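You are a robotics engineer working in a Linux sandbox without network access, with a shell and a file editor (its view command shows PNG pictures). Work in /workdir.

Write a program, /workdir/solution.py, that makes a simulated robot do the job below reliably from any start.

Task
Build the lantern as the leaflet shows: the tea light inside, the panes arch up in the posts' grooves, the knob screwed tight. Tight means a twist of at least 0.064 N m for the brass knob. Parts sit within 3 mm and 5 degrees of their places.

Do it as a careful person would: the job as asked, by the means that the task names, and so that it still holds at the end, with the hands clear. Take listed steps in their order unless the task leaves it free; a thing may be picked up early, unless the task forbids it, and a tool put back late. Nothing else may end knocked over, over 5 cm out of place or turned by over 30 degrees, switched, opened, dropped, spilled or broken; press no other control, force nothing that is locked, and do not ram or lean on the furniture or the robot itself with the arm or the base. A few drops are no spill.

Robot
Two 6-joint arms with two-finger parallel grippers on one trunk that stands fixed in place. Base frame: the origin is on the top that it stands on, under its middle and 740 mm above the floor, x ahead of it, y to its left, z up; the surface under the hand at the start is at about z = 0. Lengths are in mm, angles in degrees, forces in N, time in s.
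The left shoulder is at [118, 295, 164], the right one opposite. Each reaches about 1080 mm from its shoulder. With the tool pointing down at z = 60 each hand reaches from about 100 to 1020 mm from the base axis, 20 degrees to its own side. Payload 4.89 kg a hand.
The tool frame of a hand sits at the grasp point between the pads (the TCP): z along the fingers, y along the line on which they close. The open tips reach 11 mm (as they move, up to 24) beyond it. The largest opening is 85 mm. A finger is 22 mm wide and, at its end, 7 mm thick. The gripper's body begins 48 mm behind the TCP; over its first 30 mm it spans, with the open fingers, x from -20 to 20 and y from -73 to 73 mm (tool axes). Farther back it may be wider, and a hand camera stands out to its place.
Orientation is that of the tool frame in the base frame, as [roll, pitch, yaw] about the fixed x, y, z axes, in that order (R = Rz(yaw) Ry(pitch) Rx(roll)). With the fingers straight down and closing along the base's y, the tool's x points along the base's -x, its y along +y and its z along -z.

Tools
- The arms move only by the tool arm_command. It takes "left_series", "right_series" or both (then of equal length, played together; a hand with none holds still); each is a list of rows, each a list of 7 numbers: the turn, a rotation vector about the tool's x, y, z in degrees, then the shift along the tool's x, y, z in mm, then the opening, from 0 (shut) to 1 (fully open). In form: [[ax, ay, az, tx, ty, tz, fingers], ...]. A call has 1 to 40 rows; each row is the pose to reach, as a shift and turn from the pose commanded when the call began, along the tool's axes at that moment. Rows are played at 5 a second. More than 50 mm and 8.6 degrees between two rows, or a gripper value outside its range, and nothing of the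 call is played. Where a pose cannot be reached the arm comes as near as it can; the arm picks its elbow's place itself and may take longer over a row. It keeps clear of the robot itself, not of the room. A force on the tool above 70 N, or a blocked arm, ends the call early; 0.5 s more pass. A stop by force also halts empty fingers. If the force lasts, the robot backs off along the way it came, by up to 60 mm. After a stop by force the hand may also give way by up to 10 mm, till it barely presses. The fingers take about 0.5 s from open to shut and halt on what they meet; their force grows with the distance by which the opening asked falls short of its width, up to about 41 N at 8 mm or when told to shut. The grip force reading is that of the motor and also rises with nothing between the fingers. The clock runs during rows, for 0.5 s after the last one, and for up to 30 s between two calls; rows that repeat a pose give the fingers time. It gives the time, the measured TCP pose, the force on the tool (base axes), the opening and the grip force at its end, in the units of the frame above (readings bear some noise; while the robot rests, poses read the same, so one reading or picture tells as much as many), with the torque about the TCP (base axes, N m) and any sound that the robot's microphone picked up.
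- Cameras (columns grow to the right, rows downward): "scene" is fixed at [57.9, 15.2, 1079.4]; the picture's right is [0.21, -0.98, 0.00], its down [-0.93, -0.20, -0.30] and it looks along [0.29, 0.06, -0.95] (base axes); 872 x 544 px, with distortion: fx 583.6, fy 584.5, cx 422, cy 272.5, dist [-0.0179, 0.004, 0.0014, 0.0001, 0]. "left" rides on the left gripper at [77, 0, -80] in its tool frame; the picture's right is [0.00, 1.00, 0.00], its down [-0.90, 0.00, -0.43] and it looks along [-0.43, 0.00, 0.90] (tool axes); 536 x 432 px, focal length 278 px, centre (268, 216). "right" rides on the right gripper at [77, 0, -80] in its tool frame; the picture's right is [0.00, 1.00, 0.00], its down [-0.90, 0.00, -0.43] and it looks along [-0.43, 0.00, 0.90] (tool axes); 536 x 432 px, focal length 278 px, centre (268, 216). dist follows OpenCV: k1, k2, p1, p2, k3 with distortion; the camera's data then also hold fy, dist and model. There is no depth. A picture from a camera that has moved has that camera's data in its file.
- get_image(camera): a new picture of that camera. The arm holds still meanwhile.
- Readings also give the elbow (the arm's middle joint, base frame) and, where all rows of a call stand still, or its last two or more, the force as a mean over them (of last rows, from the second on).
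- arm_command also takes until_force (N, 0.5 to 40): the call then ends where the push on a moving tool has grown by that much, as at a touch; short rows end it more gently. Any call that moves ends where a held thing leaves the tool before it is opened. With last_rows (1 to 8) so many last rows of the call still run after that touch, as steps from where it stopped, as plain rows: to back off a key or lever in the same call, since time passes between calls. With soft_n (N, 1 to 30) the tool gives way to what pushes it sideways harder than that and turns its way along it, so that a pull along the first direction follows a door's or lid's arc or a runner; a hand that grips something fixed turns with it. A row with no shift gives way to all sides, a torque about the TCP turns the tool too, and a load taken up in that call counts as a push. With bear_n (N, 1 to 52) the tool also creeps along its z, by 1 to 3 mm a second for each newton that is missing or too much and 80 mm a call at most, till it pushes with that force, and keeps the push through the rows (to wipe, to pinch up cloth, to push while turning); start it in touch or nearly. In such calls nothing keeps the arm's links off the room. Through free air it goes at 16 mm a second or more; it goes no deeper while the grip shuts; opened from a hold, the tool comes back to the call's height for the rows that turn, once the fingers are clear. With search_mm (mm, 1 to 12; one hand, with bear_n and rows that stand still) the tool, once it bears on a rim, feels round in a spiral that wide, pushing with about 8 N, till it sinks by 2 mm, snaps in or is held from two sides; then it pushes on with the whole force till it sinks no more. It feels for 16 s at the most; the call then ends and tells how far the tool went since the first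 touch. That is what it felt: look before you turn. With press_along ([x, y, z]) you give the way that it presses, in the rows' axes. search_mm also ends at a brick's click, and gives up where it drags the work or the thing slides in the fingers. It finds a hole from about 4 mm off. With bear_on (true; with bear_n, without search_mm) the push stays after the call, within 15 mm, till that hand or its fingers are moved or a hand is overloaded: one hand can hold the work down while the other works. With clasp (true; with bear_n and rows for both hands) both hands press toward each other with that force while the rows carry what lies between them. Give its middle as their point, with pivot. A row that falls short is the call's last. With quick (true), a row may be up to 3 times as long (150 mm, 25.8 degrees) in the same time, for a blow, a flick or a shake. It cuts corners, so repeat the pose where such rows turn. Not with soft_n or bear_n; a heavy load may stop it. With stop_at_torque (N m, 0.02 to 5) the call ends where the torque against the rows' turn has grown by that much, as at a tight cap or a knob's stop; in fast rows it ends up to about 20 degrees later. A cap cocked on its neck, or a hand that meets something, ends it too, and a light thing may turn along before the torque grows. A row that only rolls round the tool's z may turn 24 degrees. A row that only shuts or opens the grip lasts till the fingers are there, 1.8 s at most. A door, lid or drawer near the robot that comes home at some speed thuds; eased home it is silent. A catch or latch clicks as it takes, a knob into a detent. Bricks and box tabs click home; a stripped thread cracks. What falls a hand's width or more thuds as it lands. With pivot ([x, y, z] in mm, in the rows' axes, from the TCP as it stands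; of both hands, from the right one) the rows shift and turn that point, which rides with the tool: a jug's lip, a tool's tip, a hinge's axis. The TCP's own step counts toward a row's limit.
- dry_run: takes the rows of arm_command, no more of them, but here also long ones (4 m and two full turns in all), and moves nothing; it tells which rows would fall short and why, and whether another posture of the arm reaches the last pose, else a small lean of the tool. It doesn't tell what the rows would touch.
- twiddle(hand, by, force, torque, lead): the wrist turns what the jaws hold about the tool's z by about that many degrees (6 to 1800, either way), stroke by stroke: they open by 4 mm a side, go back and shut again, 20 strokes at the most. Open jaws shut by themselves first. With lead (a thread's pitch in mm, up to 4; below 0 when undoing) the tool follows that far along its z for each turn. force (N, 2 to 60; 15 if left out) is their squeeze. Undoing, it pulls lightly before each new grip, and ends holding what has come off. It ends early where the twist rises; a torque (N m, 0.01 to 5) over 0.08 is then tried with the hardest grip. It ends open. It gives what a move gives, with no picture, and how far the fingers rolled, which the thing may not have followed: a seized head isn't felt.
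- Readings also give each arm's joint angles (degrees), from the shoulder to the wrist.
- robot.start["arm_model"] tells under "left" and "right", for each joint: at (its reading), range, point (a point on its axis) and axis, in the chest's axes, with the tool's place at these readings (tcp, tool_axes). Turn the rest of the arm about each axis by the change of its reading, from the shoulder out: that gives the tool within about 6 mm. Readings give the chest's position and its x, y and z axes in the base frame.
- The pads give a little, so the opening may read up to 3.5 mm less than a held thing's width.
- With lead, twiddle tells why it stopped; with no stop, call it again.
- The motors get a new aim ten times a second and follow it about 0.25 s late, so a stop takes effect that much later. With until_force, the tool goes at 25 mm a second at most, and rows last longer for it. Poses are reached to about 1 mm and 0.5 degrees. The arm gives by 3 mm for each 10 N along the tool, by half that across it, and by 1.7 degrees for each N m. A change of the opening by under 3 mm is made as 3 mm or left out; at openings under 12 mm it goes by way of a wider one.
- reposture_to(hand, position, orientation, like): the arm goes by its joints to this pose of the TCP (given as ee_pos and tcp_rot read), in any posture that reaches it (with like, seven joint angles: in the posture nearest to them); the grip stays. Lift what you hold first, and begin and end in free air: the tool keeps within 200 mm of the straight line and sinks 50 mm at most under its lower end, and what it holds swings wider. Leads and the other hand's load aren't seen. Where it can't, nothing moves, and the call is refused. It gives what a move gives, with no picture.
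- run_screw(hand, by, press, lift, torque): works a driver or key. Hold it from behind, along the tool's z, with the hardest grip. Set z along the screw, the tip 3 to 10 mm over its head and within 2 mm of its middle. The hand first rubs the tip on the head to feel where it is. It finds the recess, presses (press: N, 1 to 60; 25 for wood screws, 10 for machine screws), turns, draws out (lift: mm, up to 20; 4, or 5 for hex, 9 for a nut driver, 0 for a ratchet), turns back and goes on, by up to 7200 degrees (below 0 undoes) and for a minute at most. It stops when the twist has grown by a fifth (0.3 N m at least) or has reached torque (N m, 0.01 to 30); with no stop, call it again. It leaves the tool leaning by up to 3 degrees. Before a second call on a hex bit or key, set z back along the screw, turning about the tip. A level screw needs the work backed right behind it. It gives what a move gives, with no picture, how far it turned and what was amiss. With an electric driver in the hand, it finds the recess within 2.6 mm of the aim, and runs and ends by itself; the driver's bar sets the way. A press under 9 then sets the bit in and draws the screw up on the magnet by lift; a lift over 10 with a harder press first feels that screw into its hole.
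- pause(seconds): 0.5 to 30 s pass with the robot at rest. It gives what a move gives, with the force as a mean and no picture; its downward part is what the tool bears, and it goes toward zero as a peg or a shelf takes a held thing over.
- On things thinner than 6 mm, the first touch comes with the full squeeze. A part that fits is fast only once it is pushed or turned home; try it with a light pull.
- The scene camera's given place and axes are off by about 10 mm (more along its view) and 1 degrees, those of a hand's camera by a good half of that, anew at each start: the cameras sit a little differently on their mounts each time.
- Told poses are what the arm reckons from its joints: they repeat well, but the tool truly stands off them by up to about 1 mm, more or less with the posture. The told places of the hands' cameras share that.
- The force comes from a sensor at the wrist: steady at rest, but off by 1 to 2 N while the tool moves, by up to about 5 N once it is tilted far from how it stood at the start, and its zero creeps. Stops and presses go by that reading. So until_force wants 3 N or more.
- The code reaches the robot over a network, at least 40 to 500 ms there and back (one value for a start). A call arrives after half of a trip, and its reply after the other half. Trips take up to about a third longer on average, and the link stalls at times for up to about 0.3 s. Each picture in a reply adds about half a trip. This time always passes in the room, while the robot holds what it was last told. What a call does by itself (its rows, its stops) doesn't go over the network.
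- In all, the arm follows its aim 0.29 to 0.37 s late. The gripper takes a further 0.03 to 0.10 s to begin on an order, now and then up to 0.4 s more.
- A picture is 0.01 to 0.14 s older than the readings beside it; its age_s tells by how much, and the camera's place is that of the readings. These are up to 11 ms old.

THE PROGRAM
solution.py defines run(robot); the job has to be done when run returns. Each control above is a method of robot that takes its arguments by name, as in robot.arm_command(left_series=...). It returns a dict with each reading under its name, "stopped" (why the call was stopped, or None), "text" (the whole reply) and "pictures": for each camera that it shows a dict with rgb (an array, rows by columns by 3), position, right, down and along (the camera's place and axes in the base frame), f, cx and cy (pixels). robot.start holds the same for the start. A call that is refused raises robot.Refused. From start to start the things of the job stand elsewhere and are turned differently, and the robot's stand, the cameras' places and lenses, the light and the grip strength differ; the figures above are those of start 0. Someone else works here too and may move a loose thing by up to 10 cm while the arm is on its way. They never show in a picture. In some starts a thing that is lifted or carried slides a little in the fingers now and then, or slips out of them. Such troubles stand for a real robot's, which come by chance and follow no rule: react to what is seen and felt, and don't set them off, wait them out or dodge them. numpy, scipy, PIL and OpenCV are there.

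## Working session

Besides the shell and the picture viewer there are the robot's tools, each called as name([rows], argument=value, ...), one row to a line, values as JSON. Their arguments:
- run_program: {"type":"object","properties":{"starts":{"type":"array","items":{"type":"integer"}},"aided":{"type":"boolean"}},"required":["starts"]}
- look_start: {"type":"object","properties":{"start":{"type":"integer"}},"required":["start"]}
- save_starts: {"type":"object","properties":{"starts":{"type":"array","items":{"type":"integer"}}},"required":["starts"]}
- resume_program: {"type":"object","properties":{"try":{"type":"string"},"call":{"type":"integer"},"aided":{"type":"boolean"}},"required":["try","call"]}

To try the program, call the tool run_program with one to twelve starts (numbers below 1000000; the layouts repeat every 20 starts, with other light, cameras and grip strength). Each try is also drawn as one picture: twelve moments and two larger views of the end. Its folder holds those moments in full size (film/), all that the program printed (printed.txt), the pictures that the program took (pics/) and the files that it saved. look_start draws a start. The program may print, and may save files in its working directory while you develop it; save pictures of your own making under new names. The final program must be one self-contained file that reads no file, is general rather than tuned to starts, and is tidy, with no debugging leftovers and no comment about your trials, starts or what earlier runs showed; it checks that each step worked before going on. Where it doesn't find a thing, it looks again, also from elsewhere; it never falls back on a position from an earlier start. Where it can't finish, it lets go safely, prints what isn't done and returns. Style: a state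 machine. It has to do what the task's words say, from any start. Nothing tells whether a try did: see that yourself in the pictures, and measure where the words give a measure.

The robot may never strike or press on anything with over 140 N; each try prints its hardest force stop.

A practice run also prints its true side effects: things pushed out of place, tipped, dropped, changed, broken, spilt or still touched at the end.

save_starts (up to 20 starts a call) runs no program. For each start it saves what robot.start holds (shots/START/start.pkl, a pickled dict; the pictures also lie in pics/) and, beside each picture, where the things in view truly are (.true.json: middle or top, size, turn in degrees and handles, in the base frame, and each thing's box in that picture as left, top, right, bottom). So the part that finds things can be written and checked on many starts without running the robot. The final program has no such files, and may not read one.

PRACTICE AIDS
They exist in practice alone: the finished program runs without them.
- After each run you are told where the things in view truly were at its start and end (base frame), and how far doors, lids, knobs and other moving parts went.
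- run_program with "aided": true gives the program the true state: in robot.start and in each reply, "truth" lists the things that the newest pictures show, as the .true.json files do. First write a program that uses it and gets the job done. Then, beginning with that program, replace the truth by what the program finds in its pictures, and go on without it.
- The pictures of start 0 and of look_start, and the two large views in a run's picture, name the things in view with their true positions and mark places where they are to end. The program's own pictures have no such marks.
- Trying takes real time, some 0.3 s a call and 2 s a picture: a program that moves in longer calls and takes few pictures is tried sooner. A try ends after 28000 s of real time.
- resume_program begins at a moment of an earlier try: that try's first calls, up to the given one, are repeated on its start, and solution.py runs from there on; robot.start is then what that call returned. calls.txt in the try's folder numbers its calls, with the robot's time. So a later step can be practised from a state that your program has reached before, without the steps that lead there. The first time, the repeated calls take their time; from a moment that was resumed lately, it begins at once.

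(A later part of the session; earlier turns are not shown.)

View /workdir/v/b.png

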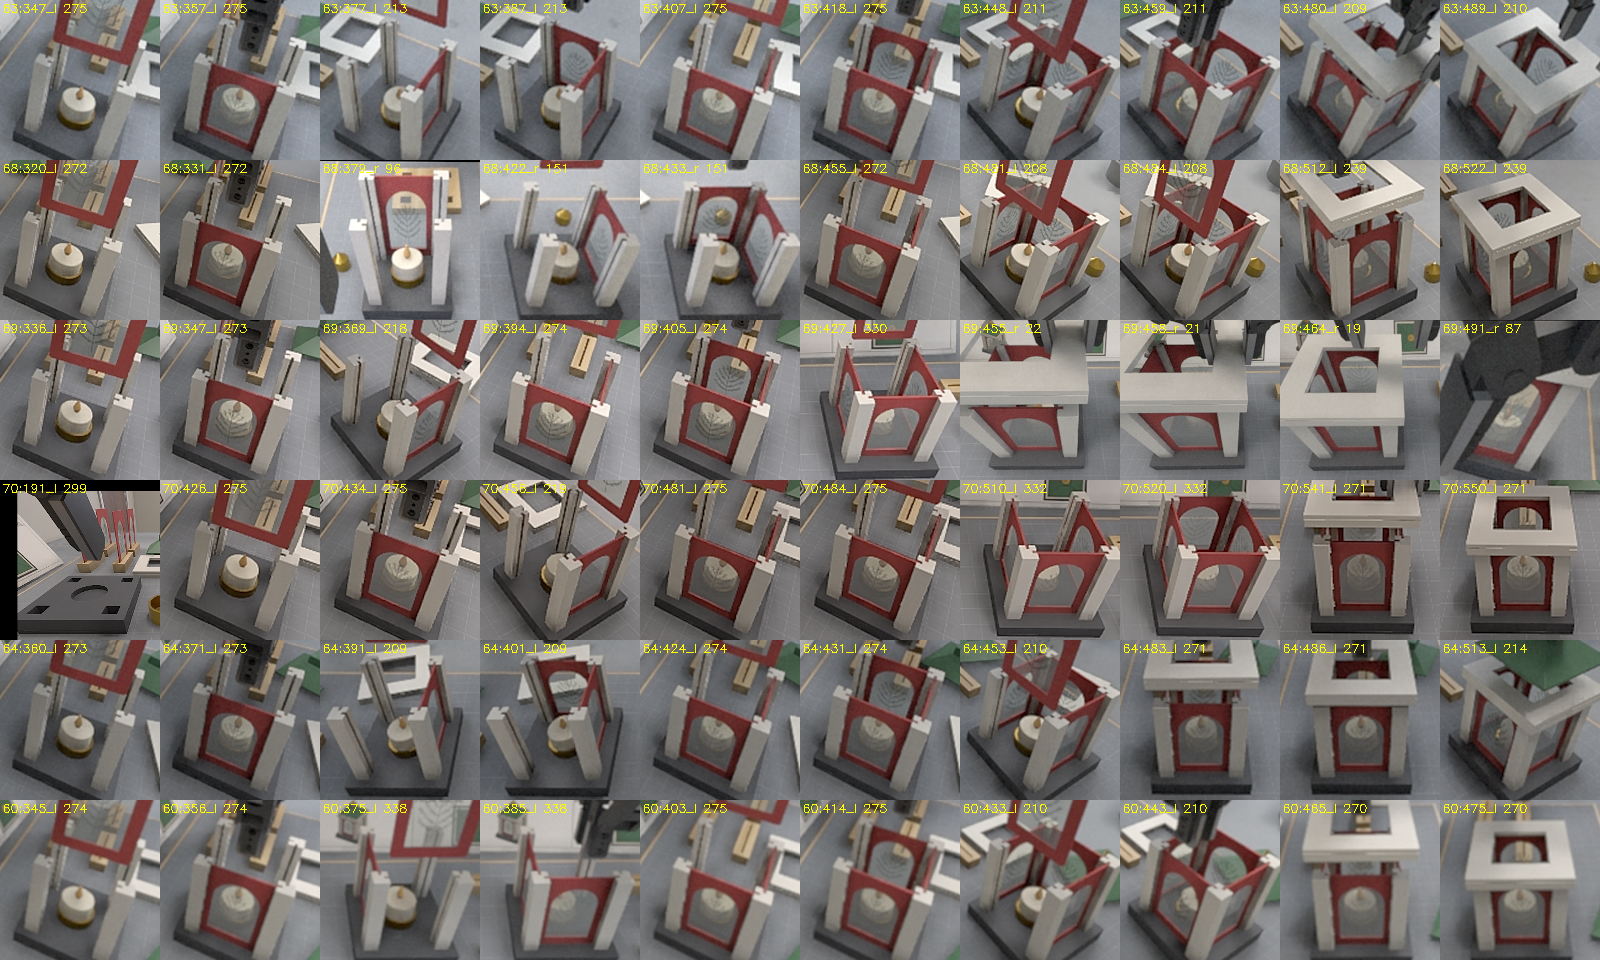

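```bash
cd /workdir; for n in $(seq 60 71); do d=runs/029_start$n; echo "$n twiddles=$(grep -c twiddle $d/calls.txt) after_last=$(awk '/twiddle/{k=NR} END{print NR-k}' $d/calls.txt) same=$(cmp -s $d/solution.py solution.py && echo yes || echo NO) $(tail -1 $d/printed.txt)"; done; grep -n "self.verify\|self.accept\|self.screw\|self.regrip_knob" solution.py; sed -n 1578,1615p solution.py; sed -n 2050,2075p solution.py; sed -n 1,10p solution.py
```

```text
60 twiddles=5 after_last=9 same=yes the lantern is built
61 twiddles=5 after_last=9 same=yes the lantern is built
62 twiddles=5 after_last=9 same=yes the lantern is built
63 twiddles=5 after_last=9 same=yes the lantern is built
64 twiddles=5 after_last=9 same=yes the lantern is built
65 twiddles=5 after_last=9 same=yes the lantern is built
66 twiddles=5 after_last=9 same=yes the lantern is built
67 twiddles=5 after_last=9 same=yes the lantern is built
68 twiddles=5 after_last=9 same=yes the lantern is built
69 twiddles=5 after_last=9 same=yes the lantern is built
70 twiddles=5 after_last=9 same=yes the lantern is built
71 twiddles=5 after_last=9 same=yes the lantern is built
1653:            return self.accept
2059:                    return self.screw if part is KNOB else self.release
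2066:        return self.verify
2082:                return self.screw
2100:                return self.verify
2125:        return self.accept
        if not self.step.ready:
            return self.choose
        if thing.stand is not None:
            return self.find_in_rack
        thing.fallen |= self.attempts > 3
        if not thing.fallen:
            self.locate(thing)
        return self.search if thing.pose is None or thing.fallen else self.approach

    def find_in_rack(self):
        thing, part = self.thing, self.thing.part
        points = apply(thing.stand, part.points[::12])
        options = {"dislike": not_along(thing.stand[:3, 0])} if part is PANE else {}
        self.views = [self.look_near(points[points[:, 2] > 40], [thing], **options)]
        body = in_rack(self.views, part, thing.stand, self.world.known(thing))
        if body.support < 0.55:
            thing.stand, thing.fallen = None, True
            return self.search
        T = grooves_forward(self.views, body.pose) if part is POST else body.pose
        thing.pose, thing.fallen = upright(T[:3, 3], heading(T)), False
        return self.approach

    def overviews(self):
        """Pictures of where the part was last, of the whole work top, and of each region of it."""
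        world, thing = self.world, self.thing
        if thing and thing.pose is not None:
            with contextlib.suppress(Trouble):
                yield self.look_near(apply(thing.pose, thing.part.middle) + square(80, 25), [thing], distance=280)
        for hand in self.rig.hands:
            hand.opening = OPEN
            self.take_over(hand)
            if self.pilot.go(hand, hand.home):
                yield hand.look()
        for place in REGIONS:
            with contextlib.suppress(Trouble):
                yield self.look_near(apply(world.foot, square(120, 0, place)), world.things, distance=280)

    def search(self):
        for k, offsets in enumerate(probe_offsets(part)):
            seat = self.align()
            for offset in offsets:
                aim = pose((seat @ inv(self.hold))[:3, :3] @ (*offset, 0)) @ seat
                way = corner_first_way(aim, part.entry, (-1) ** k) if part is PANE else straight_way(aim, part.entry)
                hand.move(raised(way[0], 2) @ inv(self.hold), step=4)
                hand.play([T @ inv(self.hold) for T in way], until_force=4)
                above = (hand.tool @ self.hold - seat)[2, 3]
                if above < (8 if part is KNOB else min(4.5, part.entry - 3.5)):
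                    return self.screw if part is KNOB else self.release
                hand.move(raised(hand.aim, part.entry + 7 - above), step=5)
        self.refusals += 1
        raise Trouble(f"the {part.name} does not go in")

    def release(self):
        self.let_go(self.grip.pinch.width + 12)
        return self.verify

    def over_knob(self, place, yaw):
        """The tool's pose for turning the knob, with the tips just above the roof."""
        height = (self.world.foot @ self.step.seat)[2, 3] + 3.7 + tip_reach(KNOB.pinches[0].width)
        return pose((*place[:2], height), turn(Z, yaw) @ DOWN)

    def resume_screwing(self):
        """Set the fingers round a knob that is on its thread already."""
        hand, pinch = self.hand, KNOB.pinches[0]
import contextlib
import functools
import itertools

import cv2
import numpy as np
from scipy import ndimage
from scipy.spatial import ConvexHull, cKDTree
from scipy.spatial.transform import Rotation
```

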